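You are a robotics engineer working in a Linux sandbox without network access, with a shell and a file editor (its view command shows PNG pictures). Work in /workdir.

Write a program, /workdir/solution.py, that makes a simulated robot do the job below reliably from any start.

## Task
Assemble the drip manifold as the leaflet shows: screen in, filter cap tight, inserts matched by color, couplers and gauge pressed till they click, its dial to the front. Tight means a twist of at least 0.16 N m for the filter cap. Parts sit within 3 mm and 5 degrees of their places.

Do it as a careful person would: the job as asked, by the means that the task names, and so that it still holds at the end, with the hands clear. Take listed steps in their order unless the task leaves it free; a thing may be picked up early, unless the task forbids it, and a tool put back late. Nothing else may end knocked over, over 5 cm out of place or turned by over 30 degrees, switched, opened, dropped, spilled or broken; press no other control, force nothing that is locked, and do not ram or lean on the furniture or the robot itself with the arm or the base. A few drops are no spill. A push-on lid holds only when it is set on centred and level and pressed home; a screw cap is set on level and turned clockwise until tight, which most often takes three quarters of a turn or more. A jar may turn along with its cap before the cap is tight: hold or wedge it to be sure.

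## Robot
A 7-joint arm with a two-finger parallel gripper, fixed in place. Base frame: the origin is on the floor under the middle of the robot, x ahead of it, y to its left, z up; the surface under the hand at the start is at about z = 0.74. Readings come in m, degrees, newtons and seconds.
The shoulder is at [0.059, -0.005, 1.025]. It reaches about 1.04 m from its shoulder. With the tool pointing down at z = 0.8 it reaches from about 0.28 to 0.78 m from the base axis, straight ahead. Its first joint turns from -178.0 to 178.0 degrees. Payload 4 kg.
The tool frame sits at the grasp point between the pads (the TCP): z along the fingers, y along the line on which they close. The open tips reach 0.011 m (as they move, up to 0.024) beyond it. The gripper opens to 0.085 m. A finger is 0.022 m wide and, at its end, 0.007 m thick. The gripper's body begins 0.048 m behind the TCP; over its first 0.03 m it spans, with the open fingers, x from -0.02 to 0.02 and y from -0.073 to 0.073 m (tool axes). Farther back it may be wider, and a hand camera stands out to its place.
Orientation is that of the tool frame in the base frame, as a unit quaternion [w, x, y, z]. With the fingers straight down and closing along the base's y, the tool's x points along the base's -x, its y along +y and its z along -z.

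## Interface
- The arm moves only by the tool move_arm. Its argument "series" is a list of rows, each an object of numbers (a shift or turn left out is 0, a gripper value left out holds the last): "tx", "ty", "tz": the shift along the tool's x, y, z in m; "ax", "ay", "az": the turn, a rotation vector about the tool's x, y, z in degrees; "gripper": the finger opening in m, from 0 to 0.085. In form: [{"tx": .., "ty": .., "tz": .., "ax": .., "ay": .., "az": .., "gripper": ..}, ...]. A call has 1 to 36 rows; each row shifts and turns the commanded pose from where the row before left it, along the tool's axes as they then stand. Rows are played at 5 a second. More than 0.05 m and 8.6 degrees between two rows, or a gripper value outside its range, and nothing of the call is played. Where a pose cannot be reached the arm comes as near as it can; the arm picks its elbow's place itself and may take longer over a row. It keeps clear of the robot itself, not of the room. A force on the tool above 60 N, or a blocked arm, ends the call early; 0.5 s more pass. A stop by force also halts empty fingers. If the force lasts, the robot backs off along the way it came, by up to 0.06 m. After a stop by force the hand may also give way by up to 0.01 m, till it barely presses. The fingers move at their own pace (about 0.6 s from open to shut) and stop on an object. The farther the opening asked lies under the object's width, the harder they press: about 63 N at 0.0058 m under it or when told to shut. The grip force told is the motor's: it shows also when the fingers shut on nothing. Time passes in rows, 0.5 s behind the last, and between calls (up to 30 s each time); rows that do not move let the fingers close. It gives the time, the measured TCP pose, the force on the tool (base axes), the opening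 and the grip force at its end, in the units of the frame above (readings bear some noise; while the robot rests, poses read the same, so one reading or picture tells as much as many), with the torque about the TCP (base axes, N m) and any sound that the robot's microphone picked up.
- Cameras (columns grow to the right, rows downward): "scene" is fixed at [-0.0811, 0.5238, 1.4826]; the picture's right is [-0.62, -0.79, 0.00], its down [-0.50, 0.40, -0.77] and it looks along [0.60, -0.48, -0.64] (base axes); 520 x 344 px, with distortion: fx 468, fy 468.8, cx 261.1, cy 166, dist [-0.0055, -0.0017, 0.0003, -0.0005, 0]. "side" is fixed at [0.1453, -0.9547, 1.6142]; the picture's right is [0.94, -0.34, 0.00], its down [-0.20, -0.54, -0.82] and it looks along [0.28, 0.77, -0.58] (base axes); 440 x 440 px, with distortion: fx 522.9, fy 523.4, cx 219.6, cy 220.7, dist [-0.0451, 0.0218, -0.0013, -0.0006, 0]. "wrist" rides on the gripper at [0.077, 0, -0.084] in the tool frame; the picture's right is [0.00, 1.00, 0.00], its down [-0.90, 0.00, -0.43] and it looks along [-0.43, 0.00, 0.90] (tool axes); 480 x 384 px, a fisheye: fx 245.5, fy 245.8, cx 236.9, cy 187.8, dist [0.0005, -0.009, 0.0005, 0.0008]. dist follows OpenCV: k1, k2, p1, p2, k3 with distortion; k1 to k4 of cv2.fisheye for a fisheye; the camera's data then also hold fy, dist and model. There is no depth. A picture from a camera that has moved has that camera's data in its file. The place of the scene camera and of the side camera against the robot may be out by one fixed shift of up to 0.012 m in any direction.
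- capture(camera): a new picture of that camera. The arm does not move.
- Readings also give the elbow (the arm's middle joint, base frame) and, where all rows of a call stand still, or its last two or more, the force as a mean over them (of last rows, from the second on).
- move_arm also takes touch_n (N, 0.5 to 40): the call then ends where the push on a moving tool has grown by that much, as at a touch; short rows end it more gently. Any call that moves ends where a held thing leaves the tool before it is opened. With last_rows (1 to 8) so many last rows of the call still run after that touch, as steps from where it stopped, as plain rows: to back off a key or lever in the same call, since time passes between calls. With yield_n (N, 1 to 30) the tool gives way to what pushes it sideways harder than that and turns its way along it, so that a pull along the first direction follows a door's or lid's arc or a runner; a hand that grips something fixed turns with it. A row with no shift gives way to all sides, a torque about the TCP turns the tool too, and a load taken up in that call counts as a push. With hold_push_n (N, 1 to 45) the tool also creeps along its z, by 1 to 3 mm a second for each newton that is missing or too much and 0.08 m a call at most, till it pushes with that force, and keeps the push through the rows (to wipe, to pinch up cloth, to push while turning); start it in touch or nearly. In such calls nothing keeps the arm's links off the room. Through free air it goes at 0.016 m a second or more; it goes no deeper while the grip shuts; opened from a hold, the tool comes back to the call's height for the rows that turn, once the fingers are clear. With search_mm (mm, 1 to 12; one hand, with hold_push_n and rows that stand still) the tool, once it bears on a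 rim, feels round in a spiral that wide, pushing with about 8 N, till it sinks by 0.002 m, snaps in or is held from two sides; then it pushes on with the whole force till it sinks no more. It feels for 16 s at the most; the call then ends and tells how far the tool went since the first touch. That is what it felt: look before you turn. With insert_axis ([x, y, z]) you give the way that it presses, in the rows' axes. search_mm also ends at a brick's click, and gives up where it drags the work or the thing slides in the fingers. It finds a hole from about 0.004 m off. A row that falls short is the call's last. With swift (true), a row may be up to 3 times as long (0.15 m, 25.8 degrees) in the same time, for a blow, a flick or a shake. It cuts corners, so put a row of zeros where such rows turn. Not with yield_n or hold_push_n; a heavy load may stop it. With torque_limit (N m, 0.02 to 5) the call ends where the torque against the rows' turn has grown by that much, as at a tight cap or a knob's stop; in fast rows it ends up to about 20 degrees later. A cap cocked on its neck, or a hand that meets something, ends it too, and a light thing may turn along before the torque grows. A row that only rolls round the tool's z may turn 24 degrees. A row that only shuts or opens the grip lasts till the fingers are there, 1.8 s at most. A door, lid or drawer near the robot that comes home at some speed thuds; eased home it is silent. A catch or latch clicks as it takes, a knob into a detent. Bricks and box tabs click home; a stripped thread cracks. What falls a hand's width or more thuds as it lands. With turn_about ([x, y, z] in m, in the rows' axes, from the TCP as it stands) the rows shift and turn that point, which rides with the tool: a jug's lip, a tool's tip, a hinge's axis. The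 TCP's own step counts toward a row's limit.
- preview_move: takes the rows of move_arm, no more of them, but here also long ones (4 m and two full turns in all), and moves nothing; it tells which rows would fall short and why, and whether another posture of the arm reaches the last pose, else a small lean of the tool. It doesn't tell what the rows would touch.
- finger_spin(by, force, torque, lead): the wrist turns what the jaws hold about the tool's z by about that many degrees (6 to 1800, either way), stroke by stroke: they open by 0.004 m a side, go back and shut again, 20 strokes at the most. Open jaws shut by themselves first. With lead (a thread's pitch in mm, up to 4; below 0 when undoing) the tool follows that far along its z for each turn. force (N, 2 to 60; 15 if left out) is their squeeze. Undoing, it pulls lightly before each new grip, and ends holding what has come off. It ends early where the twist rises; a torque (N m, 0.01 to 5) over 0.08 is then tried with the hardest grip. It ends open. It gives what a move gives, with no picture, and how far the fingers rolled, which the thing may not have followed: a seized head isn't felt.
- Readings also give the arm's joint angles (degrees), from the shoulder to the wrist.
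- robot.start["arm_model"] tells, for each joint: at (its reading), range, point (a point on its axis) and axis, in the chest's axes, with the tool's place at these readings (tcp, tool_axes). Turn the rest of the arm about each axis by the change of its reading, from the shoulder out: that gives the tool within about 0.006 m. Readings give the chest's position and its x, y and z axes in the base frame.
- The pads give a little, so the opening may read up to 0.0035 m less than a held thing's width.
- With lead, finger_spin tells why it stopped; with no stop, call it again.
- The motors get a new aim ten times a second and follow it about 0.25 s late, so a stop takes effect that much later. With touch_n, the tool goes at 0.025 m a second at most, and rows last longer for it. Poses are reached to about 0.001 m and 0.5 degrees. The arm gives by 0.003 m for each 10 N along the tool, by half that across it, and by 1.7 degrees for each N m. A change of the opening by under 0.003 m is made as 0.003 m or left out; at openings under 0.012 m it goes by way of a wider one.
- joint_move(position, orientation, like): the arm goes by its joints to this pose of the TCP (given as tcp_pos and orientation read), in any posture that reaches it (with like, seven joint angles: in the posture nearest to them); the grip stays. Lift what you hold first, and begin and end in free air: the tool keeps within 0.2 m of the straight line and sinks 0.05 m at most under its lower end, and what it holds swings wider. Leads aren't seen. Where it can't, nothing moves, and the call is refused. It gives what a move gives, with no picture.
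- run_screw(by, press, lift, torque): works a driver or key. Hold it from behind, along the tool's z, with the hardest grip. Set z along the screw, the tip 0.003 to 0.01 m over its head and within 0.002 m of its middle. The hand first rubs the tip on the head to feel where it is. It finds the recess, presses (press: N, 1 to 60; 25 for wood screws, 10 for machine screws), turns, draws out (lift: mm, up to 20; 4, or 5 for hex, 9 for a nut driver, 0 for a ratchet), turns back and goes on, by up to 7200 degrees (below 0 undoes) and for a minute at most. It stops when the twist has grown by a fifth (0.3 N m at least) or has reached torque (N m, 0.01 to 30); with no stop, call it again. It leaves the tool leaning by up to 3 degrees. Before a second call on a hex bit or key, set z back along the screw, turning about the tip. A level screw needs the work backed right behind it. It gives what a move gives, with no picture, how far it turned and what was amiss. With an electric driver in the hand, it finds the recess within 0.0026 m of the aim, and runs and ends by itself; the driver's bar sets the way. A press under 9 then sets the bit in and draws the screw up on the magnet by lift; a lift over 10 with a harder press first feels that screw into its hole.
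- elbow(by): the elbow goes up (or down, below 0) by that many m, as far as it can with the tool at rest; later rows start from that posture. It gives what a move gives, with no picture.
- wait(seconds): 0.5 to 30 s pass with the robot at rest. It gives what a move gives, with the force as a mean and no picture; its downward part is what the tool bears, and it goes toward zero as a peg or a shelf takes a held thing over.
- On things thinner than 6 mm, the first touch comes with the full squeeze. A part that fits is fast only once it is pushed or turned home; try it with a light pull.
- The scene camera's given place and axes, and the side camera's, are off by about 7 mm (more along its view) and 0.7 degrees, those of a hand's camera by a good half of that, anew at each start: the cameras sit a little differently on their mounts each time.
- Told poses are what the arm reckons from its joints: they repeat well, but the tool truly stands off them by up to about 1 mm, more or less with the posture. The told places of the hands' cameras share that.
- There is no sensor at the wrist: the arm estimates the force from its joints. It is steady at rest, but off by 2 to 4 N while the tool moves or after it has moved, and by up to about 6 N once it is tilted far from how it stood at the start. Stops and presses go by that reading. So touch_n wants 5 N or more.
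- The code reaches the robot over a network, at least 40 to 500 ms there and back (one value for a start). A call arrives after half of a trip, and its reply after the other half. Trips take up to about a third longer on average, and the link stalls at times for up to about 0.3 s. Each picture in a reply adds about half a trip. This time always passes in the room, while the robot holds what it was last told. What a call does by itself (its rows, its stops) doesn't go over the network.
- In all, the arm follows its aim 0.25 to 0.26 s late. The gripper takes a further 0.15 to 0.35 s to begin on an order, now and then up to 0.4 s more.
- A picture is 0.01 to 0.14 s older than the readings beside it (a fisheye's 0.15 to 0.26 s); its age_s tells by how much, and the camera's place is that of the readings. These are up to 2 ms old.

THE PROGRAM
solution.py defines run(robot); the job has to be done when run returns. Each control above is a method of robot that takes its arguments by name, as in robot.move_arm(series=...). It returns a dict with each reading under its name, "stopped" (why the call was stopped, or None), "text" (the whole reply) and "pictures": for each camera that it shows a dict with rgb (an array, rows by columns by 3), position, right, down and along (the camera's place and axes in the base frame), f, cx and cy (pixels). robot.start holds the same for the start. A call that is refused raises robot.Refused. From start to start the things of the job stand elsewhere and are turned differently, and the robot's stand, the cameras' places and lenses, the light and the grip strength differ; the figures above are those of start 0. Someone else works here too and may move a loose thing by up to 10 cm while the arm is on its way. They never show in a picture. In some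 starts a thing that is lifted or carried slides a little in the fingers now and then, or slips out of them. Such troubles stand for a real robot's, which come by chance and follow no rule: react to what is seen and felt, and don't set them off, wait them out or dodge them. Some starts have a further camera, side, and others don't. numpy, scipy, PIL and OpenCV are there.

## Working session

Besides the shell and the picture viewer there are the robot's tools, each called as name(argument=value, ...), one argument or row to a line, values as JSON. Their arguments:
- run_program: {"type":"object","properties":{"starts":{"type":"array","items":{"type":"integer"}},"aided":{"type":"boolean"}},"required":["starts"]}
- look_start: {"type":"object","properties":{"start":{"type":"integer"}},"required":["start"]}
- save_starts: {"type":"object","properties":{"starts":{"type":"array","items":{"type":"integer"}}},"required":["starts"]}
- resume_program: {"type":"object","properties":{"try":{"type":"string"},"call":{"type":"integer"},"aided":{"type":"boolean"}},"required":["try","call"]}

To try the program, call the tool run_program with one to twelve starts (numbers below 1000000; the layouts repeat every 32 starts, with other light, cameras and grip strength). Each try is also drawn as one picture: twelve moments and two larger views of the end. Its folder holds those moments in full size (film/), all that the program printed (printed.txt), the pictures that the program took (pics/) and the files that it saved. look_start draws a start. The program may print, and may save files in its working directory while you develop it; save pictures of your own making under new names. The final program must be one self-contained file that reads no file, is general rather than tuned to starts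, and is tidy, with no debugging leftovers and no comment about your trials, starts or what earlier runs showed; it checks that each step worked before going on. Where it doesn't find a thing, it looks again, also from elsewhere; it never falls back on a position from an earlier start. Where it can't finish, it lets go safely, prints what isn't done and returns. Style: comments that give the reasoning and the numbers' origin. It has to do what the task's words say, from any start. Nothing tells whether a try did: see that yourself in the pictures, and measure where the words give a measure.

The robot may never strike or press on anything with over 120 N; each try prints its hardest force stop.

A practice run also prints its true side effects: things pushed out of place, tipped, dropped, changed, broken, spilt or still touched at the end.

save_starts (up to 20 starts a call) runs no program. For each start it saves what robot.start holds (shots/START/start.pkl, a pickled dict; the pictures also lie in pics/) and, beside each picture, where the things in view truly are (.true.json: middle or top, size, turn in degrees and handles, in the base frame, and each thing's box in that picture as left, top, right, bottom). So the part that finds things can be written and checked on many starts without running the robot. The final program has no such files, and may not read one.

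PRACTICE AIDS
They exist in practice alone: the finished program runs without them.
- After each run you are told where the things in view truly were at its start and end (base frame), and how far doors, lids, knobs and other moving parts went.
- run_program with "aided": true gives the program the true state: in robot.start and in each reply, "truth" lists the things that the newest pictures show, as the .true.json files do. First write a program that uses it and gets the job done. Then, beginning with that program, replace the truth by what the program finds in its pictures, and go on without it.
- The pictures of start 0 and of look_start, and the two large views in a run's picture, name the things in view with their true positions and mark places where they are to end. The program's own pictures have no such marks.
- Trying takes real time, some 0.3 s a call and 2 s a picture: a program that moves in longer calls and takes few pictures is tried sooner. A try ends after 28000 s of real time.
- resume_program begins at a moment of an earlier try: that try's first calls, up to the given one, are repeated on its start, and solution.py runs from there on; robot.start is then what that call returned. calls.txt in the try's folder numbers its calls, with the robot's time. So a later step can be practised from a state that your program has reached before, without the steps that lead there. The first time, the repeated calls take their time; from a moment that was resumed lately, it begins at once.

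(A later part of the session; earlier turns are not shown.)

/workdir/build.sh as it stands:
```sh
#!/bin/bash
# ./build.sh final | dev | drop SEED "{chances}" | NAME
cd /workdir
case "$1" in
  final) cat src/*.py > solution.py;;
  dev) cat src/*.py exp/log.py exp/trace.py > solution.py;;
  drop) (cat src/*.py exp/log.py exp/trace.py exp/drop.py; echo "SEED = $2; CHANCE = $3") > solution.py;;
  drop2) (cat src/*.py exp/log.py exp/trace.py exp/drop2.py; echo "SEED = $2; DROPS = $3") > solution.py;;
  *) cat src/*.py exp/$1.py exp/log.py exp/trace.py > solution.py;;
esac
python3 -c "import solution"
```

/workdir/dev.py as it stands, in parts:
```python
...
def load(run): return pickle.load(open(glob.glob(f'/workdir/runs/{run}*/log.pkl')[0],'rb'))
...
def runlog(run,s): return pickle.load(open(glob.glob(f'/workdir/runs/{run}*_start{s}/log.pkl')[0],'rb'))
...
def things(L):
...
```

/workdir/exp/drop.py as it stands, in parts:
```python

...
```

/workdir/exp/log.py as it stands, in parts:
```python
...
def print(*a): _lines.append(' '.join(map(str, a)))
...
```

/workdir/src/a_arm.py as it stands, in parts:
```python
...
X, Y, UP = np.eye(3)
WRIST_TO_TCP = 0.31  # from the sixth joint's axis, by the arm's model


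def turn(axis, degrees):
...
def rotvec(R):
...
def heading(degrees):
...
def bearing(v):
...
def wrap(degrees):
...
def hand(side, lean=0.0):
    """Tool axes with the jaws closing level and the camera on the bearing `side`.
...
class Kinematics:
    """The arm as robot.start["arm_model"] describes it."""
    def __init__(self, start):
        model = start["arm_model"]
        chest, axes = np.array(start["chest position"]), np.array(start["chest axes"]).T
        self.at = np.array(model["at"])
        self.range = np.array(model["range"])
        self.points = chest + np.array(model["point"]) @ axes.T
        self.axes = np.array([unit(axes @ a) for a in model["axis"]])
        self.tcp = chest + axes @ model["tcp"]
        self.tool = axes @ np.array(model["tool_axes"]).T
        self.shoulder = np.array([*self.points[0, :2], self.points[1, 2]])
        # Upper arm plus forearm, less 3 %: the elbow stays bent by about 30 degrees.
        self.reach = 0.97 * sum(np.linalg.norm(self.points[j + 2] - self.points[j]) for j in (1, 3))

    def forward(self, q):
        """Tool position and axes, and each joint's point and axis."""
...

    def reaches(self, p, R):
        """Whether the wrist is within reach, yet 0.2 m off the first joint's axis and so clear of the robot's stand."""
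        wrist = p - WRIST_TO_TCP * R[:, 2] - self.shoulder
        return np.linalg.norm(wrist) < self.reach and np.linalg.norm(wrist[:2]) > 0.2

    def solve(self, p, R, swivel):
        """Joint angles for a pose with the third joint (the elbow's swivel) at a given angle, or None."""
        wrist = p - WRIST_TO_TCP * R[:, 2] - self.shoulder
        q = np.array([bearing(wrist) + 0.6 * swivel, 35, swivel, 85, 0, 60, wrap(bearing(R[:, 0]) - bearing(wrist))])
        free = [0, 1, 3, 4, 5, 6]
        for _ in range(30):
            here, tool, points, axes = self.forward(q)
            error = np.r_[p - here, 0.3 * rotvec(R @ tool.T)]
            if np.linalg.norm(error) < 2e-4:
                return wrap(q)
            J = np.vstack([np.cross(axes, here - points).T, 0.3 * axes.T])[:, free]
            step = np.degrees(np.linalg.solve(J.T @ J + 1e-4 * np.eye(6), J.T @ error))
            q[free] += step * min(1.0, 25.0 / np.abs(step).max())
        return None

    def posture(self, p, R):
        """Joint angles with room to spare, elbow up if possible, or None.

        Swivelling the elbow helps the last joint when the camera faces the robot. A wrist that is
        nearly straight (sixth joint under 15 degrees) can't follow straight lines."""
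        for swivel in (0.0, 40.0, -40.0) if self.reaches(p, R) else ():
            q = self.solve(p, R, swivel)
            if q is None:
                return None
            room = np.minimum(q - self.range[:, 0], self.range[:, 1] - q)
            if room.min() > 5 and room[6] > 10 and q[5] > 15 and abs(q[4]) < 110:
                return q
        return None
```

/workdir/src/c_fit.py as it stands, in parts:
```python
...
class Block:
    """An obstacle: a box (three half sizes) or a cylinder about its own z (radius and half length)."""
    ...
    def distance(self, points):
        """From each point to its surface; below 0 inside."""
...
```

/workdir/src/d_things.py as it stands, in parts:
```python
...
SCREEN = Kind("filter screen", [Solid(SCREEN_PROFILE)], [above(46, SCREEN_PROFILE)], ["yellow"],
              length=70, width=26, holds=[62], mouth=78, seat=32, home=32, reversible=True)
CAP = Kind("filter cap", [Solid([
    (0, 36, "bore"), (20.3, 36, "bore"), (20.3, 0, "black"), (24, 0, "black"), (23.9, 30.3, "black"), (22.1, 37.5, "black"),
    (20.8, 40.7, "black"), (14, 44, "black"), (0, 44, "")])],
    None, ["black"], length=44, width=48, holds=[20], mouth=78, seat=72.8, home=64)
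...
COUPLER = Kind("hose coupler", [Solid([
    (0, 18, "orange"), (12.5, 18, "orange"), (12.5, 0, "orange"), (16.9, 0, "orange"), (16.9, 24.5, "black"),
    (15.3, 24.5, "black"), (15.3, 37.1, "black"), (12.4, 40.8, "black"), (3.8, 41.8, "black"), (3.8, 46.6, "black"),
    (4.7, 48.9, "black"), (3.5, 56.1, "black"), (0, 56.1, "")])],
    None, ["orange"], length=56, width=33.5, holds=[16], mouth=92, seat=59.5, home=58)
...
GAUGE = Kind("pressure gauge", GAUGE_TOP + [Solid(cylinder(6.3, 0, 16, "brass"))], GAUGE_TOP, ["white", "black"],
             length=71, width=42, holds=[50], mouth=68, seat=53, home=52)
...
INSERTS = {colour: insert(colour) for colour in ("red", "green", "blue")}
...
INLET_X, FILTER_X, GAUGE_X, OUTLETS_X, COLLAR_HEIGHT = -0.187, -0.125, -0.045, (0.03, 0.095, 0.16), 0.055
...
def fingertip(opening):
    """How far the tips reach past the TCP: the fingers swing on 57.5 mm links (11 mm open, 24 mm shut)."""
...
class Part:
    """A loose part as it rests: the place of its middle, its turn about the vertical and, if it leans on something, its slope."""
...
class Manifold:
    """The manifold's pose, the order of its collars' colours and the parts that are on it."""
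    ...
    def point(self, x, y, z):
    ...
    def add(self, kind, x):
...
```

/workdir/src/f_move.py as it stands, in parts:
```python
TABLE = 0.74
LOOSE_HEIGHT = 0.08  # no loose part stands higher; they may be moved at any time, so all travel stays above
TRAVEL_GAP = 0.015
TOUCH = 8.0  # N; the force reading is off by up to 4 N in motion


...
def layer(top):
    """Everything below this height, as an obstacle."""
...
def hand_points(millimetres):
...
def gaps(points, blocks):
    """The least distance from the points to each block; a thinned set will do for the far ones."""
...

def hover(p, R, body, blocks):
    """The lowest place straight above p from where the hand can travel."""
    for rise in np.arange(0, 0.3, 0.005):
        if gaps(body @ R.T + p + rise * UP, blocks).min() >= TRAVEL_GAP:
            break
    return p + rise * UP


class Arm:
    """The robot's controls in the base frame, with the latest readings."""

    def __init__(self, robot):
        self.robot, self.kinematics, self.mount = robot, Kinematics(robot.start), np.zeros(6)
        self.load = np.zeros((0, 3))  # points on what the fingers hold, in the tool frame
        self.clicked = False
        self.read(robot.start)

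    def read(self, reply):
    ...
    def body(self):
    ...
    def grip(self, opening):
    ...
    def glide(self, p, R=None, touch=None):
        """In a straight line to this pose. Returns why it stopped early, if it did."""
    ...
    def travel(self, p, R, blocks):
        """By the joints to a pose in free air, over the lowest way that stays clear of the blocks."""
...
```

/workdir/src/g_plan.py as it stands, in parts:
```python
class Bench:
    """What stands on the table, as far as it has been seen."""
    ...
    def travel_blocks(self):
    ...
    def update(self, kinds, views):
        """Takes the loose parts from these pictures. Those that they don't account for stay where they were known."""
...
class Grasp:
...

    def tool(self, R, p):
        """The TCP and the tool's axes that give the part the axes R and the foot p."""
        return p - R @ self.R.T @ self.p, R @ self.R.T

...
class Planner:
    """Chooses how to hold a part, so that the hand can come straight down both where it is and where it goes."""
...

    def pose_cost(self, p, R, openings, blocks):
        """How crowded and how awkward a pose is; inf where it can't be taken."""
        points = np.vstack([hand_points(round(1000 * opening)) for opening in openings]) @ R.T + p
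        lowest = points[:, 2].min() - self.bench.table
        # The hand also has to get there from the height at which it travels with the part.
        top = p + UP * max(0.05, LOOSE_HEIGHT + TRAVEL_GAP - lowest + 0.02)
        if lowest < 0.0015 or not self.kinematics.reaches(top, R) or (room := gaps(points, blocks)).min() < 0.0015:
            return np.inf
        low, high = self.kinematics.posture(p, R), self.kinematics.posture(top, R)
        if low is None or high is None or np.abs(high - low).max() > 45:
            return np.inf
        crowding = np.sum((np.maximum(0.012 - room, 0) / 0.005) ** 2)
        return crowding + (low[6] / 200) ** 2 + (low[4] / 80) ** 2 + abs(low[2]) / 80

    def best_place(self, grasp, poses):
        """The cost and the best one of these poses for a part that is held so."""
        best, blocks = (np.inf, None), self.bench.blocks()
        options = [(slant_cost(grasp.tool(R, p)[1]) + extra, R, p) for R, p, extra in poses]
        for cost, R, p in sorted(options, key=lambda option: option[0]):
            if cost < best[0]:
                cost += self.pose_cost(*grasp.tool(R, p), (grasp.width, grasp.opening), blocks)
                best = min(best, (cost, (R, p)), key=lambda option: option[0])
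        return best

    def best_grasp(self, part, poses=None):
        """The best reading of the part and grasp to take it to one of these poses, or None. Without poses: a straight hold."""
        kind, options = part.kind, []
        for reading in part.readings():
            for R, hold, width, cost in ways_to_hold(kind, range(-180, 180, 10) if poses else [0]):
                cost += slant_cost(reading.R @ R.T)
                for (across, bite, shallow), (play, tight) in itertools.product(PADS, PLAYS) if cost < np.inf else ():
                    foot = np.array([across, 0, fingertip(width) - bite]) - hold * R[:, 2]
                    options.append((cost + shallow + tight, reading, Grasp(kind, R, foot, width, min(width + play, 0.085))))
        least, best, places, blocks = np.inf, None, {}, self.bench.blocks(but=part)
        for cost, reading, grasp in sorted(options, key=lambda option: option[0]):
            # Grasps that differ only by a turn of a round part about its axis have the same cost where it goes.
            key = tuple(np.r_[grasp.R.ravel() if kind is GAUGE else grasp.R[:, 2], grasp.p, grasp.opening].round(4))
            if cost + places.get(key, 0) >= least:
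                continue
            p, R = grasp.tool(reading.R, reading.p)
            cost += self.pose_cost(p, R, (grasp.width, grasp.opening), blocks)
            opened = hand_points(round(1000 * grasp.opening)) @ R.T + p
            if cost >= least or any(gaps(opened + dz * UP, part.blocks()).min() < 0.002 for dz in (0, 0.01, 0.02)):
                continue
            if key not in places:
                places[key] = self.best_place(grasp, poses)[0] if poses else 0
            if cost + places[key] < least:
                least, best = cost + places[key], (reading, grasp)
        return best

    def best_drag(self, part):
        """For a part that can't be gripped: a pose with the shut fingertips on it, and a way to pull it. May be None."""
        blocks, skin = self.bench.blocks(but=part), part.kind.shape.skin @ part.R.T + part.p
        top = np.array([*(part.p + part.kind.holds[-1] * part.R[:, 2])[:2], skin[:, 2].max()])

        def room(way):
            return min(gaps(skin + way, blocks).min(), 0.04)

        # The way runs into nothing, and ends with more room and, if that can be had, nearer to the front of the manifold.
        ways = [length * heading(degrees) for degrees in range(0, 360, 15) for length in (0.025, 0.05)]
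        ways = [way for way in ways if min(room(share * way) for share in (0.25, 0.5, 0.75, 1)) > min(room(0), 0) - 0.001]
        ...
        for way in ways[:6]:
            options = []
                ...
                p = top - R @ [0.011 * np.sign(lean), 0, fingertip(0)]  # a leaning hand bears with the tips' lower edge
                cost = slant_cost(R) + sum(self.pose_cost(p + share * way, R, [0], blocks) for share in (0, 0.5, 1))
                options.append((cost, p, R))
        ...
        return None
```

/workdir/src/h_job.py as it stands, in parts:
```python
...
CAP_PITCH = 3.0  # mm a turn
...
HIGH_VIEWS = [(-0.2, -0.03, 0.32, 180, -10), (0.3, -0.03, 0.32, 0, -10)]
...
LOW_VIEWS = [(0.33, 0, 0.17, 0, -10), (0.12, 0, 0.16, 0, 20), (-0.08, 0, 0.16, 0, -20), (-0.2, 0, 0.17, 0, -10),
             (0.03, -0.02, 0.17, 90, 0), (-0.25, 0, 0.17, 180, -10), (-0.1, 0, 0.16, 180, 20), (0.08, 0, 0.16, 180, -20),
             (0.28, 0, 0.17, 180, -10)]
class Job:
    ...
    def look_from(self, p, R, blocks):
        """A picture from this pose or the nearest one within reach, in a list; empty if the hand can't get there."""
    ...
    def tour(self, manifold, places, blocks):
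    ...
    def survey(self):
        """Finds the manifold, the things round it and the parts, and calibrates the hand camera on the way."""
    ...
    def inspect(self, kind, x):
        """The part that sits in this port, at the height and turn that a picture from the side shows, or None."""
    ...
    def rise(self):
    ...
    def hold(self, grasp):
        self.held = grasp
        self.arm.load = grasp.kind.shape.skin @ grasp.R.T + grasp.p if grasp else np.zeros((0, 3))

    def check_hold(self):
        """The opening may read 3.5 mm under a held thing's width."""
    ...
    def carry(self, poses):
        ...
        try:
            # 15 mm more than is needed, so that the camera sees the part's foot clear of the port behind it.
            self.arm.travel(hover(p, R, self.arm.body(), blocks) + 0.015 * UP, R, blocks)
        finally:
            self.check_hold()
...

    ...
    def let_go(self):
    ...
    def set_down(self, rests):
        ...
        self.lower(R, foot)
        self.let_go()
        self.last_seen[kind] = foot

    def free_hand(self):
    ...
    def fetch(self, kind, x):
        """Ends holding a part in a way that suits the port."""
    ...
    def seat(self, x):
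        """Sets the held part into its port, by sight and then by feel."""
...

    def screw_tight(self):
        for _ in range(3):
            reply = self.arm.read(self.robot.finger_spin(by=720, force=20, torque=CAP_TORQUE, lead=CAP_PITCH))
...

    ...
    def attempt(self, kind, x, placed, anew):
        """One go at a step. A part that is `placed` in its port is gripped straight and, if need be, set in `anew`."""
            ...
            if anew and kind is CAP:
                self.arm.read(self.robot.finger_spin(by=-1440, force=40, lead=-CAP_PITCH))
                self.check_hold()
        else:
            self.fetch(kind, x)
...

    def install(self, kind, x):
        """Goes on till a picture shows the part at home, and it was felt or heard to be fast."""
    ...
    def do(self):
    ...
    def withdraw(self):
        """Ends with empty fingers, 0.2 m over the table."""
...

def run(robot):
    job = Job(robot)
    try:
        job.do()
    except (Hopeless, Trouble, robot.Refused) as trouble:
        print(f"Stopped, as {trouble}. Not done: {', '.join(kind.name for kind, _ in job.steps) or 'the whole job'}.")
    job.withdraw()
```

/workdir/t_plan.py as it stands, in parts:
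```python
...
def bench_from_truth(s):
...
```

```bash
cd /workdir && python3 - <<'E'
s=open('src/h_job.py').read()
s=s.replace('''                self.arm.read(self.robot.finger_spin(by=-1440, force=40, lead=-CAP_PITCH))
                self.check_hold()
''','''                self.unscrew()
''')
s=s.replace('''    def screw_tight(self):
''','''    def unscrew(self):
        """Till the fingers end shut on the cap, which means that it has come off."""
        for _ in range(3):
            self.arm.read(self.robot.finger_spin(by=-720, force=40, lead=-CAP_PITCH))
            if self.arm.opening < CAP.width + 0.003:
                break
        self.check_hold()

    def screw_tight(self):
        """The thread has three turns. Returns whether the twist rose to the torque."""
''')
open('src/h_job.py','w').write(s)
open('exp/redo.py','w').write('''
def run(robot):
    job = Job(robot); job.survey(); arm = job.arm
    job.install(*job.steps[0]); job.bench.manifold.add(*job.steps.pop(0))
    job.install(*job.steps[0])
    placed = job.inspect(CAP, FILTER_X)
    print('    redo', job.attempt(CAP, FILTER_X, placed, True))
    placed = job.inspect(CAP, FILTER_X)
    job.bench.manifold.add(*job.steps.pop(0))
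    # the gauge parked at a wrong yaw
    job.fetch(GAUGE, GAUGE_X)
    poses = job.bench.port_poses; job.bench.port_poses = lambda k, x: poses(k, x)[5:7]
    job.seat(GAUGE_X); job.let_go(); job.bench.port_poses = poses
    placed = job.inspect(GAUGE, GAUGE_X)
    print('    again', job.attempt(GAUGE, GAUGE_X, placed, True))
    placed = job.inspect(GAUGE, GAUGE_X)
    job.bench.manifold.add(*job.steps.pop())
    # shove the manifold with the fingertips
    m = job.bench.manifold; R = hand(m.yaw + 90); p = m.point(0.127, -0.04, 0.03) + fingertip(0) * UP
    arm.grip(0); arm.travel(hover(p, R, arm.body(), job.bench.travel_blocks()), R, job.bench.travel_blocks())
    arm.glide(p, R, TOUCH); print('    shove', arm.glide(p + 0.04 * m.R[:, 1], R, 39)); arm.glide(p, R); job.rise()
    job.install(*job.steps[0])
    job.withdraw()
''')
E
./build.sh redo
```

```text
(no output)
```

run_program(
  starts=[2],
  aided=true,
)

```text
start 2: the program ran to its end; ended at 743 s after 326 calls; force stops 0; side effects: none; picture: runs/019_start2/film.png
truly, at the start (base frame, m): filter screen middle [0.541, 0.429, 0.775], turned 55.0 degrees; red flow insert middle [0.7, -0.032, 0.761], turned -90.0 degrees; green flow insert middle [0.608, -0.032, 0.761], turned -90.0 degrees; blue flow insert middle [0.654, -0.032, 0.761], turned -90.0 degrees; filter cap middle [0.699, 0.517, 0.762], turned -87.0 degrees; pressure gauge middle [0.752, -0.032, 0.781], turned -90.0 degrees; hose coupler middle [0.54, -0.109, 0.768], turned -83.0 degrees; hose coupler middle [0.644, -0.117, 0.756], turned 127.0 degrees; hose coupler middle [0.752, -0.128, 0.756], turned 177.0 degrees; drip manifold middle [0.64, 0.24, 0.779], turned -90.0 degrees
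truly, at the end (base frame, m): filter screen middle [0.515, 0.242, 0.775], turned 42.0 degrees; red flow insert middle [0.7, -0.032, 0.761], turned -90.0 degrees; green flow insert middle [0.608, -0.032, 0.761], turned -90.0 degrees; blue flow insert middle [0.654, -0.032, 0.761], turned -90.0 degrees; filter cap middle [0.699, 0.517, 0.762], turned -87.0 degrees; pressure gauge middle [0.752, -0.032, 0.781], turned -90.0 degrees; hose coupler middle [0.54, -0.109, 0.768], turned -83.0 degrees; hose coupler middle [0.644, -0.117, 0.756], turned 127.0 degrees; hose coupler middle [0.752, -0.128, 0.756], turned 177.0 degrees; drip manifold middle [0.64, 0.24, 0.779], turned -90.0 degrees; parts holder middle [0.68, -0.032, 0.751], turned -90.0 degrees; leaflet middle [0.967, 0.148, 0.873], turned -100.0 degrees
a pose is out of reach|a pose is out of reach|a pose is out of reach|a pose is out of reach|a pose is out of reach|a pose is out of reach|a pose is out of reach|a pose is out of reach|Traceback (most recent call last):
  File "solution.py", lin 0 fitted
calls 327 pics 73 cpu 111
```

```bash
cd /workdir && sed -n '18,$p' runs/019_start2/trace.txt | cut -c1-190
```

```text
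    [89] lower short -0.2 xy [0.5 0.9] F [-0.7, -0.3, 4.1]
    [91] set_down 
      port [0.2 0.1 0. ] agree 0.62
      port [ 0.5 -0.2  0.2] agree 0.46
      port [ 0.1 -0.1 -0.3] agree 0.70
    [103] inspect none
    [113] find filter screen at [0.514  0.242  0.7754] (0, 0, 0, np.float64(0.62), 'vs truth [-1.   1.   0.4] tilt 0 yaw 41.0')
    [117] confirm filter screen score 0.59 (agree 0.83) moved [ 0.5 -0.2  0.1] vs truth [-0.5  0.8  0.5] tilt 0 yaw 41.0
    [121] confirm filter screen score 0.73 (agree 0.88) moved [ 0.5 -0.4  0.1] vs truth [-0.1  0.4  0.6] tilt 0 yaw 41.0
    [123] take t0 r0 lean 0 open 0.0256 off [-0.4  0.   0.2] q [28 42 -1 90  1 48  2]
  a pose is out of reach
    [127] lower short 0.1 xy [-0.1  1.2] F [-1.2, 0.0, 5.4]
    [129] set_down 
      port [ 0.1 -0.  -0. ] agree 0.63
      port [ 0.5 -0.2  0.4] agree 0.45
      port [ 0.1  0.1 -0.1] agree 0.69
    [141] inspect none
    [151] find filter screen at [0.5126 0.2427 0.7753] (0, 0, 0, np.float64(0.61), 'vs truth [-1.4  0.7  0.3] tilt 0 yaw 40.0')
    [155] confirm filter screen score 0.61 (agree 0.87) moved [ 0.5 -0.   0.1] vs truth [-0.9  0.7  0.4] tilt 0 yaw 40.0
    [159] confirm filter screen score 0.70 (agree 0.82) moved [ 0.2 -0.4  0.1] vs truth [-0.7  0.2  0.5] tilt 0 yaw 40.0
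    [160] take t0 r-0 lean 0 open 0.0256 off [-0.2  0.  -0.2] q [28 42  0 90  0 48  2]
  a pose is out of reach
    [164] lower short 0.0 xy [ 0.7 -0.7] F [-1.5, -1.2, 5.6]
    [166] set_down 
      port [0.3 0.  0.2] agree 0.64
      port [ 0.4 -0.1  0.5] agree 0.47
      port [-0.  -0.1 -0.3] agree 0.68
    [178] inspect none
    [188] find filter screen at [0.5146 0.2391 0.7754] (0, 0, 0, np.float64(0.64), 'vs truth [-1.4  1.1  0.4] tilt 0 yaw 41.0')
    [192] confirm filter screen score 0.61 (agree 0.86) moved [ 0.7 -0.7  0.1] vs truth [-0.6  0.5  0.5] tilt 0 yaw 41.0
    [196] confirm filter screen score 0.71 (agree 0.82) moved [ 0.4 -0.1  0.1] vs truth [-0.2  0.3  0.6] tilt 0 yaw 41.0
    [197] take t1 r0 lean 0 open 0.0256 off [ 0.8  0.  -0.5] q [28 42  0 90  0 49  2]
  a pose is out of reach
    [201] lower short 0.3 xy [0.2 0. ] F [-1.2, -0.2, 6.5]
    [203] set_down 
      port [ 0.1  0.  -0. ] agree 0.61
      port [ 0.5 -0.2  0.4] agree 0.46
      port [ 0.  -0.1 -0.3] agree 0.69
    [215] inspect none
    [225] find filter screen at [0.5127 0.2408 0.7753] (0, 0, 0, np.float64(0.57), 'vs truth [-1.3  0.8  0.3] tilt 0 yaw 41.0')
    [229] confirm filter screen score 0.63 (agree 0.88) moved [ 0.4 -0.4  0.1] vs truth [-0.9  0.3  0.4] tilt 0 yaw 41.0
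    [233] confirm filter screen score 0.72 (agree 0.83) moved [ 0.1 -0.2  0.1] vs truth [-0.8  0.2  0.5] tilt 0 yaw 41.0
    [234] take t0 r-0 lean 0 open 0.0256 off [0.7 0.  0. ] q [28 42  0 90  0 48  2]
  a pose is out of reach
    [238] lower short -0.2 xy [-0.   0.3] F [-1.1, -0.3, 3.7]
    [240] set_down 
      port [ 0.3 -0.   0. ] agree 0.63
      port [ 0.6 -0.   0.2] agree 0.45
      port [-0.1 -0.2 -0.1] agree 0.67
    [252] inspect none
    [262] find filter screen at [0.5132 0.2408 0.7753] (0, 0, 0, np.float64(0.64), 'vs truth [-1.8  0.8  0.3] tilt 0 yaw 41.0')
    [266] confirm filter screen score 0.60 (agree 0.84) moved [ 0.7 -0.2  0.1] vs truth [-1.1  0.6  0.4] tilt 0 yaw 41.0
    [270] confirm filter screen score 0.75 (agree 0.87) moved [ 0.1 -0.1  0.1] vs truth [-1.   0.5  0.5] tilt 0 yaw 41.0
    [271] take t0 r-0 lean 0 open 0.0256 off [0.9 0.  0. ] q [28 42  0 90  0 49  2]
  a pose is out of reach
    [275] lower short -0.1 xy [ 0.  -0.3] F [-1.1, -0.8, 4.7]
    [277] set_down 
      port [ 0.1  0.2 -0.1] agree 0.64
      port [ 0.5 -0.2  0.4] agree 0.47
      port [-0.1  0.1 -0.4] agree 0.67
    [289] inspect none
    [299] find filter screen at [0.5128 0.2402 0.7753] (0, 0, 0, np.float64(0.65), 'vs truth [-1.2  0.2  0.3] tilt 0 yaw 41.0')
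    [303] confirm filter screen score 0.54 (agree 0.76) moved [ 0.6 -0.4  0.1] vs truth [-0.6 -0.2  0.4] tilt 0 yaw 41.0
    [307] confirm filter screen score 0.73 (agree 0.85) moved [0.6 0.  0.2] vs truth [-0.  -0.1  0.6] tilt 0 yaw 41.0
    [308] take t0 r0 lean 0 open 0.0253 off [0.4 0.  0. ] q [28 42  0 90  0 48  1]
  a pose is out of reach
    [312] lower short 0.3 xy [0.8 1.2] F [0.0, -0.5, 5.3]
    [314] set_down 
      port [0.2 0.1 0. ] agree 0.63
      port [ 0.4 -0.2  0.6] agree 0.47
      port [-0.  -0.1 -0.3] agree 0.69
    [326] inspect none
Traceback (most recent call last):
  File "solution.py", line 1593, in run
    try: _run(robot)
         ~~~~^^^^^^^
  File "solution.py", line 1549, in run
    job.install(*job.steps[0]); job.bench.manifold.add(*job.steps.pop(0))
    ~~~~~~~~~~~^^^^^^^^^^^^^^^
  File "solution.py", line 1515, in install
    raise Hopeless(f"the {kind.name} could not be fitted")
<run_path>.Hopeless: the filter screen could not be fitted
```

```bash
cd /workdir && python3 - <<'E'
s=open('src/f_move.py').read()
old=s[s.index("def hover("):s.index("class Arm:")]
s=s.replace(old,'''def hover(p, R, body, blocks):
    """The lowest place straight above p from where the hand can travel."""
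    points, rise = body @ R.T + p, 0.0
    while rise < 0.3 and (missing := TRAVEL_GAP - gaps(points + rise * UP, blocks).min()) > 0:
        rise += max(missing, 0.004)
    return p + rise * UP


''')
s=s.replace("TRAVEL_GAP = 0.015\n","TRAVEL_GAP = 0.015\nSIGHT_GAP = 0.015  # more height over a port, so that the camera sees the part's foot clear of the port behind it\n")
open('src/f_move.py','w').write(s)
s=open('src/g_plan.py').read()
old=s[s.index("    def pose_cost("):s.index("    def best_place(")]
s=s.replace(old,'''    def pose_cost(self, p, R, blocks, grasp=None):
        """How crowded and how awkward a pose is with this grasp, or with shut fingers; inf where it can't be taken."""
        body = np.vstack([hand_points(round(1000 * opening)) for opening in ((grasp.width, grasp.opening) if grasp else [0])])
        points = body @ R.T + p
        if (not self.kinematics.reaches(p + 0.05 * UP, R) or points[:, 2].min() < self.bench.table + 0.0015
                or (room := gaps(points, blocks)).min() < 0.0015):
            return np.inf
        # The hand also has to get there from the height at which it travels with the part; 5 mm are to spare.
        body = np.vstack([body, grasp.points()]) if grasp else body
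        top = hover(p, R, body, blocks + [layer(self.bench.table + LOOSE_HEIGHT)]) + (SIGHT_GAP + 0.005) * UP
        high = self.kinematics.posture(top, R)
        if high is None or (low := self.kinematics.posture(p, R)) is None or np.abs(high - low).max() > 45:
            return np.inf
        crowding = np.sum((np.maximum(0.012 - room, 0) / 0.005) ** 2)
        return crowding + (low[6] / 200) ** 2 + (low[4] / 80) ** 2 + abs(low[2]) / 80

''')
s=s.replace("self.pose_cost(*grasp.tool(R, p), (grasp.width, grasp.opening), blocks)","self.pose_cost(*grasp.tool(R, p), blocks, grasp)")
s=s.replace("self.pose_cost(p, R, (grasp.width, grasp.opening), blocks)","self.pose_cost(p, R, blocks, grasp)")
s=s.replace("self.pose_cost(p + share * way, R, [0], blocks)","self.pose_cost(p + share * way, R, blocks)")
s=s.replace('''    def tool(self, R, p):
''','''    def points(self):
        return self.kind.shape.skin @ self.R.T + self.p

    def tool(self, R, p):
''')
open('src/g_plan.py','w').write(s)
s=open('src/h_job.py').read()
s=s.replace('''        self.held = grasp
        self.arm.load = grasp.kind.shape.skin @ grasp.R.T + grasp.p if grasp else np.zeros((0, 3))
''','''        self.held, self.arm.load = grasp, grasp.points() if grasp else np.zeros((0, 3))
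''')
s=s.replace('''            # 15 mm more than is needed, so that the camera sees the part's foot clear of the port behind it.
            self.arm.travel(hover(p, R, self.arm.body(), blocks) + 0.015 * UP, R, blocks)
''','''            self.arm.travel(hover(p, R, self.arm.body(), blocks) + SIGHT_GAP * UP, R, blocks)
''')
open('src/h_job.py','w').write(s)
E
cat tools_truth.py; python3 - <<'E'
from dev import *
for s in range(20):
    run='012' if s<8 else '013'
    L=runlog(run,s); T=things(L[:45]); k=Kinematics(L[0][2])
    m=[t for t in T if 'manifold' in t['name']][0]; M=Manifold([*m['centre'][:2],0.74],m['yaw'],('red','green','blue'))
    def loc(n): return ' '.join('(%d,%d|%d%s)'%(*(((np.array(t['centre'])-M.p)@M.R)[:2]*100).round(),wrap(t['yaw']-M.yaw),'L' if t['tilt']>45 else '') for t in T if n in t['name'])
    print(s,'sh',k.shoulder.round(2),'M',M.p[:2],M.yaw,'scr',loc('screen'),'cap',loc('cap'),'hold',loc('holder'),'cpl',loc('coupler'),'leaf',loc('leaflet'))
E
```

```text
import json,glob
def truth(s):
    out={}
    for f in glob.glob(f'shots/{s}/pics/*.true.json'):
        for t in json.load(open(f))['things']:
            out[(t['name'],tuple(t['centre']))]=t
    return list(out.values())
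0 sh [ 0.06 -0.    1.02] M [0.54 0.09] -90.0 scr (-23,-14|15) cap (-31,3|-19) hold (27,6|-3) cpl (25,-15|31) (39,4|8) (34,22|32) leaf (6,31|13)
1 sh [0.06 0.   1.02] M [0.59 0.14] -90.0 scr (-27,-13|8) cap (-26,4|-84) hold (28,-1|7) cpl (38,-13|5) (38,5|1) (41,11|-6L) leaf (10,28|-8)
2 sh [0.06 0.   1.02] M [0.64 0.24] -90.0 scr (-19,-10|145) cap (-28,6|3) hold (27,4|0) cpl (35,-10|7) (36,0|-143L) (37,11|-93L) leaf (9,33|-10)
3 sh [ 0.06 -0.    1.02] M [0.59 0.24] -90.0 scr (-20,-12|-12) cap (-32,5|-30) hold (26,4|4) cpl (28,-13|13) (35,-5|30) (37,8|-25L) leaf (8,30|14)
4 sh [0.06 0.   1.02] M [0.64 0.14] -90.0 scr (-28,-13|24) cap (-30,5|22) hold (27,0|-1) cpl (35,-8|-6L) (41,-5|-7) (39,10|61L) leaf (9,29|11)
5 sh [0.06 0.   1.02] M [0.59 0.14] -90.0 scr (-27,-10|86) cap (-26,3|10) hold (26,6|-2) cpl (30,-13|13) (38,4|-38L) (38,15|-21) leaf (11,32|13)
6 sh [ 0.06 -0.    1.02] M [ 0.41  -0.424] -135.0 scr (-17,-11|29) cap (-28,6|0) hold (27,2|-7) cpl (25,-14|-10) (37,0|-92L) (35,13|-3) leaf (6,29|-4)
7 sh [ 0.06 -0.    1.02] M [0.59 0.19] -90.0 scr (-32,-3|106) cap (-27,4|-9) hold (26,1|-2) cpl (37,-2|7) (38,4|10) (33,18|28) leaf (5,29|-6)
8 sh [0.06 0.   1.02] M [0.59 0.19] -90.0 scr (-28,-8|-24) cap (-33,-2|17) hold (26,3|3) cpl (23,-12|24) (39,6|31) (33,9|-17L) leaf (10,28|-3)
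9 sh [ 0.06 -0.    1.02] M [0.54 0.09] -90.0 scr (-15,8|8) cap (-26,5|-12) hold (27,-5|8) cpl (36,-9|-17) (23,12|-24) (36,16|-19) leaf (9,30|11)
10 sh [0.06 0.   1.02] M [0.59 0.14] -90.0 scr (-17,-14|-4) cap (-26,5|5) hold (27,-2|0) cpl (35,-7|-8) (27,13|5) (35,11|106L) leaf (9,32|-15)
11 sh [0.06 0.   1.02] M [0.59 0.19] -90.0 scr (-19,-9|10) cap (-33,3|79) hold (26,5|2) cpl (36,-7|109L) (35,0|-13) (32,18|-27) leaf (5,34|4)
12 sh [0.06 0.   1.02] M [0.54 0.14] -90.0 scr (-15,-13|-28) cap (-33,-2|24) hold (28,0|3) cpl (28,-13|2) (39,-2|163L) (41,8|-16) leaf (9,27|-3)
13 sh [0.06 0.   1.02] M [0.54 0.14] -90.0 scr (-28,-5|123) cap (-26,5|-22) hold (27,1|-8) cpl (37,-6|-30) (35,2|6) (38,14|12) leaf (12,31|2)
14 sh [ 0.06 -0.    1.02] M [0.59 0.19] -90.0 scr (-25,-1|48) cap (-30,6|177) hold (29,-6|-1) cpl (38,-1|8) (40,-8|23) (40,6|-105L) leaf (7,31|-10)
15 sh [ 0.06 -0.    1.02] M [0.64 0.14] -90.0 scr (-26,-11|72) cap (-27,3|4) hold (26,5|-4) cpl (36,-5|29) (37,3|114L) (34,10|25) leaf (14,28|7)
16 sh [ 0.06 -0.    1.02] M [0.54 0.14] -90.0 scr (-22,-12|24) cap (-27,5|-90) hold (26,3|3) cpl (33,-15|34) (41,-4|33) (35,13|28) leaf (16,29|-3)
17 sh [0.06 0.   1.02] M [0.54 0.24] -90.0 scr (-14,-12|-158) cap (-30,3|-7) hold (27,11|9) cpl (32,-16|17) (39,0|-10) (40,10|-22) leaf (6,33|-1)
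18 sh [0.06 0.   1.02] M [0.54 0.14] -90.0 scr (-13,8|-39) cap (-33,2|115) hold (28,4|4) cpl (32,-10|-21) (41,-3|1) (40,10|-2) leaf (7,29|-1)
19 sh [0.06 0.   1.02] M [0.64 0.09] -90.0 scr (-17,-10|-8) cap (-33,1|18) hold (26,0|-3) cpl (32,-15|125L) (40,-1|34) (39,6|-31) leaf (8,32|-3)
```

```bash
cd /workdir && grep -h -B2 -A6 "not where it was" runs/01[23]_start*/trace.txt runs/01[23]_start*/printed.txt 2>/dev/null | grep "not where\|find " | cut -c1-150; cat > t_dry.py <<'E'
# kinematic dry run of the whole job on random layouts, with perception replaced by the truth
from dev import *
import random, dev
START=pickle.load(open('shots/1/start.pkl','rb'))
def layout(seed):
    r=random.Random(seed); U=r.uniform
    rot=r.choice([0]*6+[-45,45,-25,25]); p=turn(UP,rot)@[U(0.52,0.66),U(0.04,0.26),0]+0.74*UP
    cols=['red','green','blue']; r.shuffle(cols); m=Manifold(p,-90+rot,tuple(cols))
    R=m.R@turn(UP,U(-15,15)); foot=m.point(U(0.05,0.16),U(0.27,0.34),0)-0.0965*R[:,1]; lean=turn(X,-27)
    fx=[Block(R@lean,foot+R@lean@[0,0,0.297/2],[0.22,0.012,0.297/2+0.01]),Block(R,foot+R@[0,0.13,0.06],[0.22,0.07,0.06]),Block(np.eye(3),m.point(-0.41,0.325,0.043),[0.175,0.045])]
    b=Bench(m,fx)
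    for _ in range(100):
        c=m.point(U(0.26,0.29),U(-0.07,0.12),0); yaw=m.yaw+U(-9,9); H=turn(UP,yaw)
        pts=c+np.array(list(itertools.product((-.025,.025),np.linspace(-.095,.095,9),(0.005,0.08))))@H.T
        if gaps(pts,b.blocks()).min()>0.005: break
    b.parts.append(Part(GAUGE,GAUGE.in_holder,c+H@[0,0.072,GAUGE.in_holder.height],yaw)); r.shuffle(cols)
    for col,y in zip(cols,(0.02,-0.026,-0.072)): k=INSERTS[col]; b.parts.append(Part(k,k.in_holder,c+H@[0,y,k.in_holder.height]))
    b.update([q.kind for q in b.parts],[])
    moved=r.choice([None,None,0,1,2,3,4])
    for i,(k,xs,ys) in enumerate([(SCREEN,(-.33,-.12),(-.15,.09)),(CAP,(-.34,-.25),(-.03,.07))]+[(COUPLER,(.23,.42),(-.17,.23))]*3):
        for _ in range(300):
            rest=k.lying if k is COUPLER and r.random()<0.3 else k.standing
            q=Part(k,rest,m.point(U(*xs),U(*ys),rest.height),U(0,360) if rest.turns else 0)
            if i==moved: q=q.moved(*(U(0.04,0.1)*heading(U(0,360)))[:2])
            if np.linalg.norm(q.middle[:2])<(0.8 if i==moved else 0.78) and gaps(k.shape.skin@q.R.T+q.p,b.blocks()).min()>(0.012 if i==moved else 0.02): break
        b.parts.append(q)
    return b
class FakeRobot:
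    class Refused(Exception): pass
    start=START
class FakeArm(Arm):
    def note(s,what): s.notes.append(what)
    def check(s,p,R,tag,limit=0.0):
        blocks=s.job.true.manifold.blocks()+s.job.true.fixtures+s.job.true.holder+[bl for q in s.job.true.parts for bl in q.blocks()]
        g=gaps(hand_points(round(1000*s.opening))@R.T+p,blocks).min()
        if g<limit: s.note('%s gap %.0f'%(tag,1000*g)); return True
    def ik(s,p,R):
        q=s.q.copy(); k=s.kinematics
        for _ in range(40):
            here,tool,points,axes=k.forward(q); e=np.r_[p-here,0.3*rotvec(R@tool.T)]
            if np.linalg.norm(e)<3e-4: break
            J=np.vstack([np.cross(axes,here-points).T,0.3*axes.T]); q=np.clip(q+np.clip(np.degrees(J.T@np.linalg.solve(J@J.T+1e-4*np.eye(6),e)),-10,10),*k.range.T)
        return q,np.linalg.norm(e)
    def grip(s,o):
        if o==0 and s.job.target: o=s.job.target
        s.opening=min(o,0.085)
    def glide(s,p,R=None,touch=None):
        R=s.R if R is None else R; p0=s.p
        for f in (0.33,0.66,1):
            s.q,e=s.ik(p0+f*(p-p0),R)
            if e>0.002: s.note('glide short %.0f'%(1000*e)); break
            if f<1 and s.check(p0+f*(p-p0),R,'glide',-0.001): break
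        s.p,s.R=np.array(p),R
    def push(s,*a,**k): s.clicked=True
    def slide(s,way,f): s.glide(s.p+way)
    def look(s): return None
    def mask_load(s,v): return 1
    def swing(s,p,R,q,splits=3):
        for x in np.linspace(s.q,q,12):
            if s.check(*s.kinematics.forward(x)[:2],'swing',0.002): break
        s.p,s.R,s.q=np.array(p),R,q
class FakeJob(Job):
    def __init__(s,b):
        s.robot=FakeRobot(); s.arm=FakeArm(s.robot); s.arm.job=s; s.arm.notes=[]; s.true=b; s.target=None
        s.bench=s.planner=s.held=None; s.steps=[]; s.last_seen={}; s.inport=None
    def survey(s):
        m=s.true.manifold; unknown=[layer(TABLE+0.28)]; place=m.p
        n=[len(s.look_from(place-0.06*heading(bearing(place))+0.32*UP,hand(bearing(place),-15),unknown)),len(s.tour(m,HIGH_VIEWS,unknown)),len(s.tour(m,LOW_VIEWS,s.true.fixtures[:2]+[layer(TABLE+0.1)]))]
        if n[0]<1 or n[1]<2 or n[2]<8: s.arm.note('views %s'%n)
        s.bench=s.true; s.planner=Planner(s.arm.kinematics,s.bench)
        s.steps=([(SCREEN,FILTER_X),(CAP,FILTER_X)]+[(INSERTS[c],x) for c,x in zip(m.colours,OUTLETS_X)]+[(COUPLER,x) for x in OUTLETS_X]+[(GAUGE,GAUGE_X)])
    def confirm(s,part): return part
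    def take(s,part,grasp):
        s.target=grasp.width; s.inport=None
        try: Job.take(s,part,grasp)
        finally: s.target=None
    def look_in_hand(s): return None
    def screw_tight(s): return True
    def lower(s,R,foot):
        Job.lower(s,R,foot+0.003*UP); return 0
    def drag(s,part,p,R,way):
        s.arm.note('drag'); Job.drag(s,part,p,R,way); s.bench.parts.append(part.moved(*way[:2]))
    def let_go(s):
        k,a=s.held.kind,s.arm; foot,R=a.p+a.R@s.held.p,a.R@s.held.R; Job.let_go(s); mid=foot+R[:,2]*k.length/2
        if foot[2]<0.74+0.028:
            rest=min(k.rests,key=lambda r:np.abs(r.R[2]-R[2]).sum() if k is GAUGE else abs(r.R[2,2]-R[2,2])+abs(r.height-mid[2]+0.74))
            yaw=bearing(R[:,2])-90 if rest.lies else 0
            s.bench.parts.append(Part(k,rest,mid,yaw)); a.note('staged '+k.name.split()[-1])
        else: s.inport=(k,bearing(R[:,0]) if k is GAUGE else s.bench.manifold.yaw)
    def inspect(s,kind,x):
        s.arm.grip(0.085); m=s.bench.manifold
        for n,side in enumerate((270,0,180) if kind is GAUGE else (90,0,180)):
            top=Part(kind,kind.in_port,m.point(x,0,kind.mouth+kind.length/2),m.yaw)
            if s.tour(m,[(x,0,kind.mouth+kind.length+0.015,side,20)],s.bench.travel_blocks()+top.blocks()): break
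        else: s.arm.note('no inspect view'); return None
        return s.inport and Part(kind,kind.in_port,m.point(x,0,kind.home+kind.length/2),s.inport[1])
dev.port_shift=lambda *a: np.zeros(3)
if __name__=='__main__':
  for seed in eval(sys.argv[1]):
    b=layout(seed); j=FakeJob(b); t0=time.time()
    dev.print=lambda *a: j.arm.note(a[0].strip()) if not a[0].endswith('fitted') else None
    try: j.do(); j.withdraw(); ok='ok'
    except (Hopeless,Trouble) as e: ok='FAIL '+str(e)
    print(seed,ok,b.manifold.p[:2].round(2),b.manifold.yaw,'%.0fs'%(time.time()-t0),list(dict.fromkeys(j.arm.notes)),flush=True)
E
export OMP_NUM_THREADS=1 OPENBLAS_NUM_THREADS=1
(timeout 500 python3 t_dry.py "range(0,400,2)" > /tmp/d0.txt 2>&1 &  timeout 500 python3 t_dry.py "range(1,400,2)" > /tmp/d1.txt 2>&1; wait); cat /tmp/d?.txt | wc -l; grep -hv "\[\]$\|\['staged coupler'\]$" /tmp/d?.txt | cut -c1-220 | head -60
```

```text
    [160] find hose coupler at [ 0.4376 -0.1799  0.7678] ['standing']
  the hose coupler is not where it was
    [189] find hose coupler at [ 0.4004 -0.0986  0.7677] ['standing']
  the hose coupler is not where it was
    [276] find hose coupler at [ 0.605  -0.1733  0.7562] ['lying']
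  the hose coupler is not where it was
    [215] find hose coupler at [ 0.5765 -0.2388  0.7561] ['lying']
    [76] find filter cap at [0.6325 0.4602 0.7618] ['standing']
  the filter cap is not where it was
    [105] find filter cap at [0.7207 0.428  0.7614] ['standing']
the hose coupler is not where it was 9 fitted
38
2 ok [0.53 0.12] -90 22s ["the pressure gauge can't be reached"]
4 ok [0.56 0.2 ] -90 35s ['drag']
11 FAIL the filter screen could not be fitted [0.29 0.61] -45 2s ["the filter screen can't be gripped in its port"]
15 ok [0.52 0.2 ] -90 30s ['drag']
27 FAIL the filter screen could not be fitted [0.26 0.61] -45 2s ["the filter screen can't be gripped in its port"]
```

```bash
cd /workdir && python3 - <<'E'
s=open('src/g_plan.py').read()
old=s[s.index("    def pose_cost("):s.index("    def best_place(")]
s=s.replace(old,'''    def pose_cost(self, p, R, blocks, grasp=None, laden=False):
        """How crowded and how awkward a pose is with this grasp, or with shut fingers; inf where it can't be taken."""
        body = np.vstack([hand_points(round(1000 * opening)) for opening in ((grasp.width, grasp.opening) if grasp else [0])])
        points = body @ R.T + p
        if (self.kinematics.stretch(p + 0.03 * UP, R) > MOST_STRETCH or points[:, 2].min() < self.bench.table + 0.0015
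                or (room := gaps(points, blocks)).min() < 0.0015):
            return np.inf
        # The hand also has to get there from the height at which it travels, with or without the part. 4 mm are to spare.
        top = hover(p, R, np.vstack([body, grasp.points()]) if laden else body, blocks + [layer(self.bench.table + LOOSE_HEIGHT)])
        top = top + max(SIGHT_GAP * laden + 0.004, p[2] + 0.04 - top[2]) * UP
        high = self.kinematics.posture(top, R)
        if high is None or (low := self.kinematics.posture(p, R)) is None or np.abs(high - low).max() > 45:
            return np.inf
        crowding = np.sum((np.maximum(0.012 - room, 0) / 0.005) ** 2)
        strain = (max(self.kinematics.stretch(top, R) - 0.955, 0) / 0.015) ** 2
        return crowding + strain + (low[6] / 200) ** 2 + (low[4] / 80) ** 2 + abs(low[2]) / 80

''')
s=s.replace("self.pose_cost(*grasp.tool(R, p), blocks, grasp)","self.pose_cost(*grasp.tool(R, p), blocks, grasp, laden=True)")
s=s.replace("self.pose_cost(p, R, blocks, grasp)\n            opened","self.pose_cost(p, R, blocks, grasp, laden=bool(poses))\n            opened")
open('src/g_plan.py','w').write(s)
s=open('src/a_arm.py').read()
s=s.replace('''        # Upper arm plus forearm, less 3 %: the elbow stays bent by about 30 degrees.
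        self.reach = 0.97 * sum(''','''        self.reach = sum(''')
old=s[s.index("    def reaches("):s.index("    def solve(")]
s=s.replace(old,'''    def stretch(self, p, R):
        """The wrist's distance as a share of the arm's length; inf within 0.2 m of the first axis, where the stand is."""
        wrist = p - WRIST_TO_TCP * R[:, 2] - self.shoulder
        return np.linalg.norm(wrist) / self.reach if np.linalg.norm(wrist[:2]) > 0.2 else np.inf

''')
s=s.replace("if self.reaches(p, R) else ()","if self.stretch(p, R) < MOST_STRETCH else ()")
s=s.replace("by the arm's model\n","by the arm's model\nMOST_STRETCH = 0.988  # leaves 9 mm, as that model is good to 6 mm\n")
open('src/a_arm.py','w').write(s)
s=open('src/h_job.py').read()
s=s.replace('''        self.let_go()
        return None
''','''        self.let_go()
        return True if kind.seat == kind.home else None
''')
open('src/h_job.py','w').write(s)
s=open('t_dry.py').read()
s=s.replace("s.arm.note('drag')","s.arm.note('drag %s %s'%(part.kind.name,part.middle.round(2)))").replace("return s.inport and Part","return s.inport and s.inport[0] is kind and Part")
open('t_dry.py','w').write(s)
E
python3 - <<'E'
from t_dry import *
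k=Kinematics(START); print(k.reach,k.range.T,k.at, START['arm_model']['point'])
for x in (0.74,0.75,0.76,0.77): print(x,k.stretch(np.array([x,0,0.89]),hand(0)),k.posture(np.array([x,0,0.89]),hand(0)))
import cProfile,pstats
for seed in (2,4,15):
    b=layout(seed); g=[p for p in b.parts if p.kind is GAUGE][0]; print(seed,g.middle,'leaflet gap',b.fixtures[0].distance(g.middle),[(p.middle.round(2),round(b.fixtures[0].distance(p.middle),3)) for p in b.parts if p.kind is COUPLER])
b=layout(0); j=FakeJob(b); cProfile.run('j.do()','/tmp/p'); pstats.Stats('/tmp/p').sort_stats('cumtime').print_stats(14)
E
```

```text
0.7351695706062964 [[-175. -126. -175.    2. -175. -117. -175.]
 [ 175.  126.  175.  145.  175.  117.  175.]] [ -37.91   15.52    7.82   91.32   -2.16   73.4  -133.89] [[0.06, 0.0, -0.1284], [0.0567, -0.0042, 0.0], [0.0972, -0.0439, 0.2027], [0.1461, -0.074, 0.4052], [0.2892, -0.2133, 0.3451], [0.3597, -0.2862, 0.3147], [0.3596, -0.286, 0.1472]]
0.74 0.9552954037083977 [-0.1467 60.8017  0.     34.7822 -0.0011 84.4245  0.1199]
0.75 0.9684736006720481 [-0.1449 63.3526  0.     29.2076 -0.0013 87.4448  0.1182]
0.76 0.981663367657091 [-0.1432 66.5092  0.     22.2216 -0.0016 91.278   0.1165]
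0.77 0.9948642444825967 None
2 [ 0.7247 -0.1579  0.7815] leaflet gap 0.007484116622879379 [(array([ 0.57, -0.31,  0.77]), np.float64(0.184)), (array([ 0.5 , -0.26,  0.77]), np.float64(0.198)), (array([ 0.66, -0.28,  0.77]), np.float64(0.126))]
4 [ 0.7519 -0.08    0.7815] leaflet gap 0.026606498147285274 [(array([ 0.49, -0.11,  0.77]), np.float64(0.233)), (array([ 0.4 , -0.19,  0.77]), np.float64(0.353)), (array([ 0.52, -0.17,  0.76]), np.float64(0.232))]
15 [ 0.7134 -0.0897  0.7815] leaflet gap -0.00277557840019289 [(array([ 0.48, -0.1 ,  0.76]), np.float64(0.203)), (array([ 0.51, -0.24,  0.77]), np.float64(0.202)), (array([ 0.68, -0.18,  0.77]), np.float64(0.045))]
filter screen fitted
filter cap fitted
red insert fitted
blue insert fitted
green insert fitted
hose coupler fitted
hose coupler fitted
hose coupler fitted
pressure gauge fitted
Mon Dec 28 06:43:44 2026    /tmp/p

         20109634 function calls (20109626 primitive calls) in 29.496 seconds

   Ordered by: cumulative time
   List reduced from 246 to 14 due to restriction <14>

   ncalls  tottime  percall  cumtime  percall filename:lineno(function)
        1    0.000    0.000   29.496   29.496 {built-in method builtins.exec}
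        1    0.000    0.000   29.496   29.496 <string>:1(<module>)
        1    0.000    0.000   29.496   29.496 <string>:1522(do)
        9    0.000    0.000   29.238    3.249 <string>:1505(install)
       11    0.000    0.000   28.708    2.610 <string>:1486(attempt)
       11    0.321    0.029   26.150    2.377 <string>:1100(best_grasp)
        9    0.008    0.001   25.728    2.859 <string>:1409(fetch)
     7571    0.356    0.000   25.547    0.003 <string>:1073(pose_cost)
    19545    0.474    0.000   17.563    0.001 <string>:833(gaps)
   625921   11.337    0.000   16.123    0.000 <string>:264(distance)
      117    0.015    0.000   15.505    0.133 <string>:1090(best_place)
     3696    0.336    0.000   10.833    0.003 <string>:839(hover)
     7219    0.040    0.000    8.504    0.001 <string>:92(posture)
     7813    0.630    0.000    8.371    0.001 <string>:77(solve)
```

```bash
cd /workdir && python3 - <<'E'
from t_plan import *
o=[]
for s in range(20):
    b,k=bench_from_truth(s)
    o.append([round(min(b.fixtures[0].distance(p.middle) for p in b.parts if p.kind is kind),3) if any(p.kind is kind for p in b.parts) else 9 for kind in (GAUGE,COUPLER)])
print(np.array(o).T)
E
python3 - <<'E'
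s=open('/workdir/t_dry.py').read()
s=s.replace("if gaps(pts,b.blocks()).min()>0.005: break","if gaps(pts,b.blocks()).min()>0.005 and fx[0].distance(c+H@[0,0.072,0.04])>0.045: break")
open('/workdir/t_dry.py','w').write(s)
E
export OMP_NUM_THREADS=1 OPENBLAS_NUM_THREADS=1; nohup nice python3 t_dry.py "range(0,150)" > /tmp/d0.txt 2>&1 &
cd /workdir; ./build.sh redo
```

```text
[[0.147 0.111 0.089 0.142 0.142 0.078 0.105 0.084 0.08  0.195 0.101 0.132 0.112 0.14  0.165 0.091 0.102 0.052 0.087 0.138]
 [0.081 0.126 0.117 0.2   0.14  0.071 0.101 0.063 0.081 0.094 0.033 0.081 0.144 0.091 0.168 0.111 0.064 0.178 0.158 0.178]]
```

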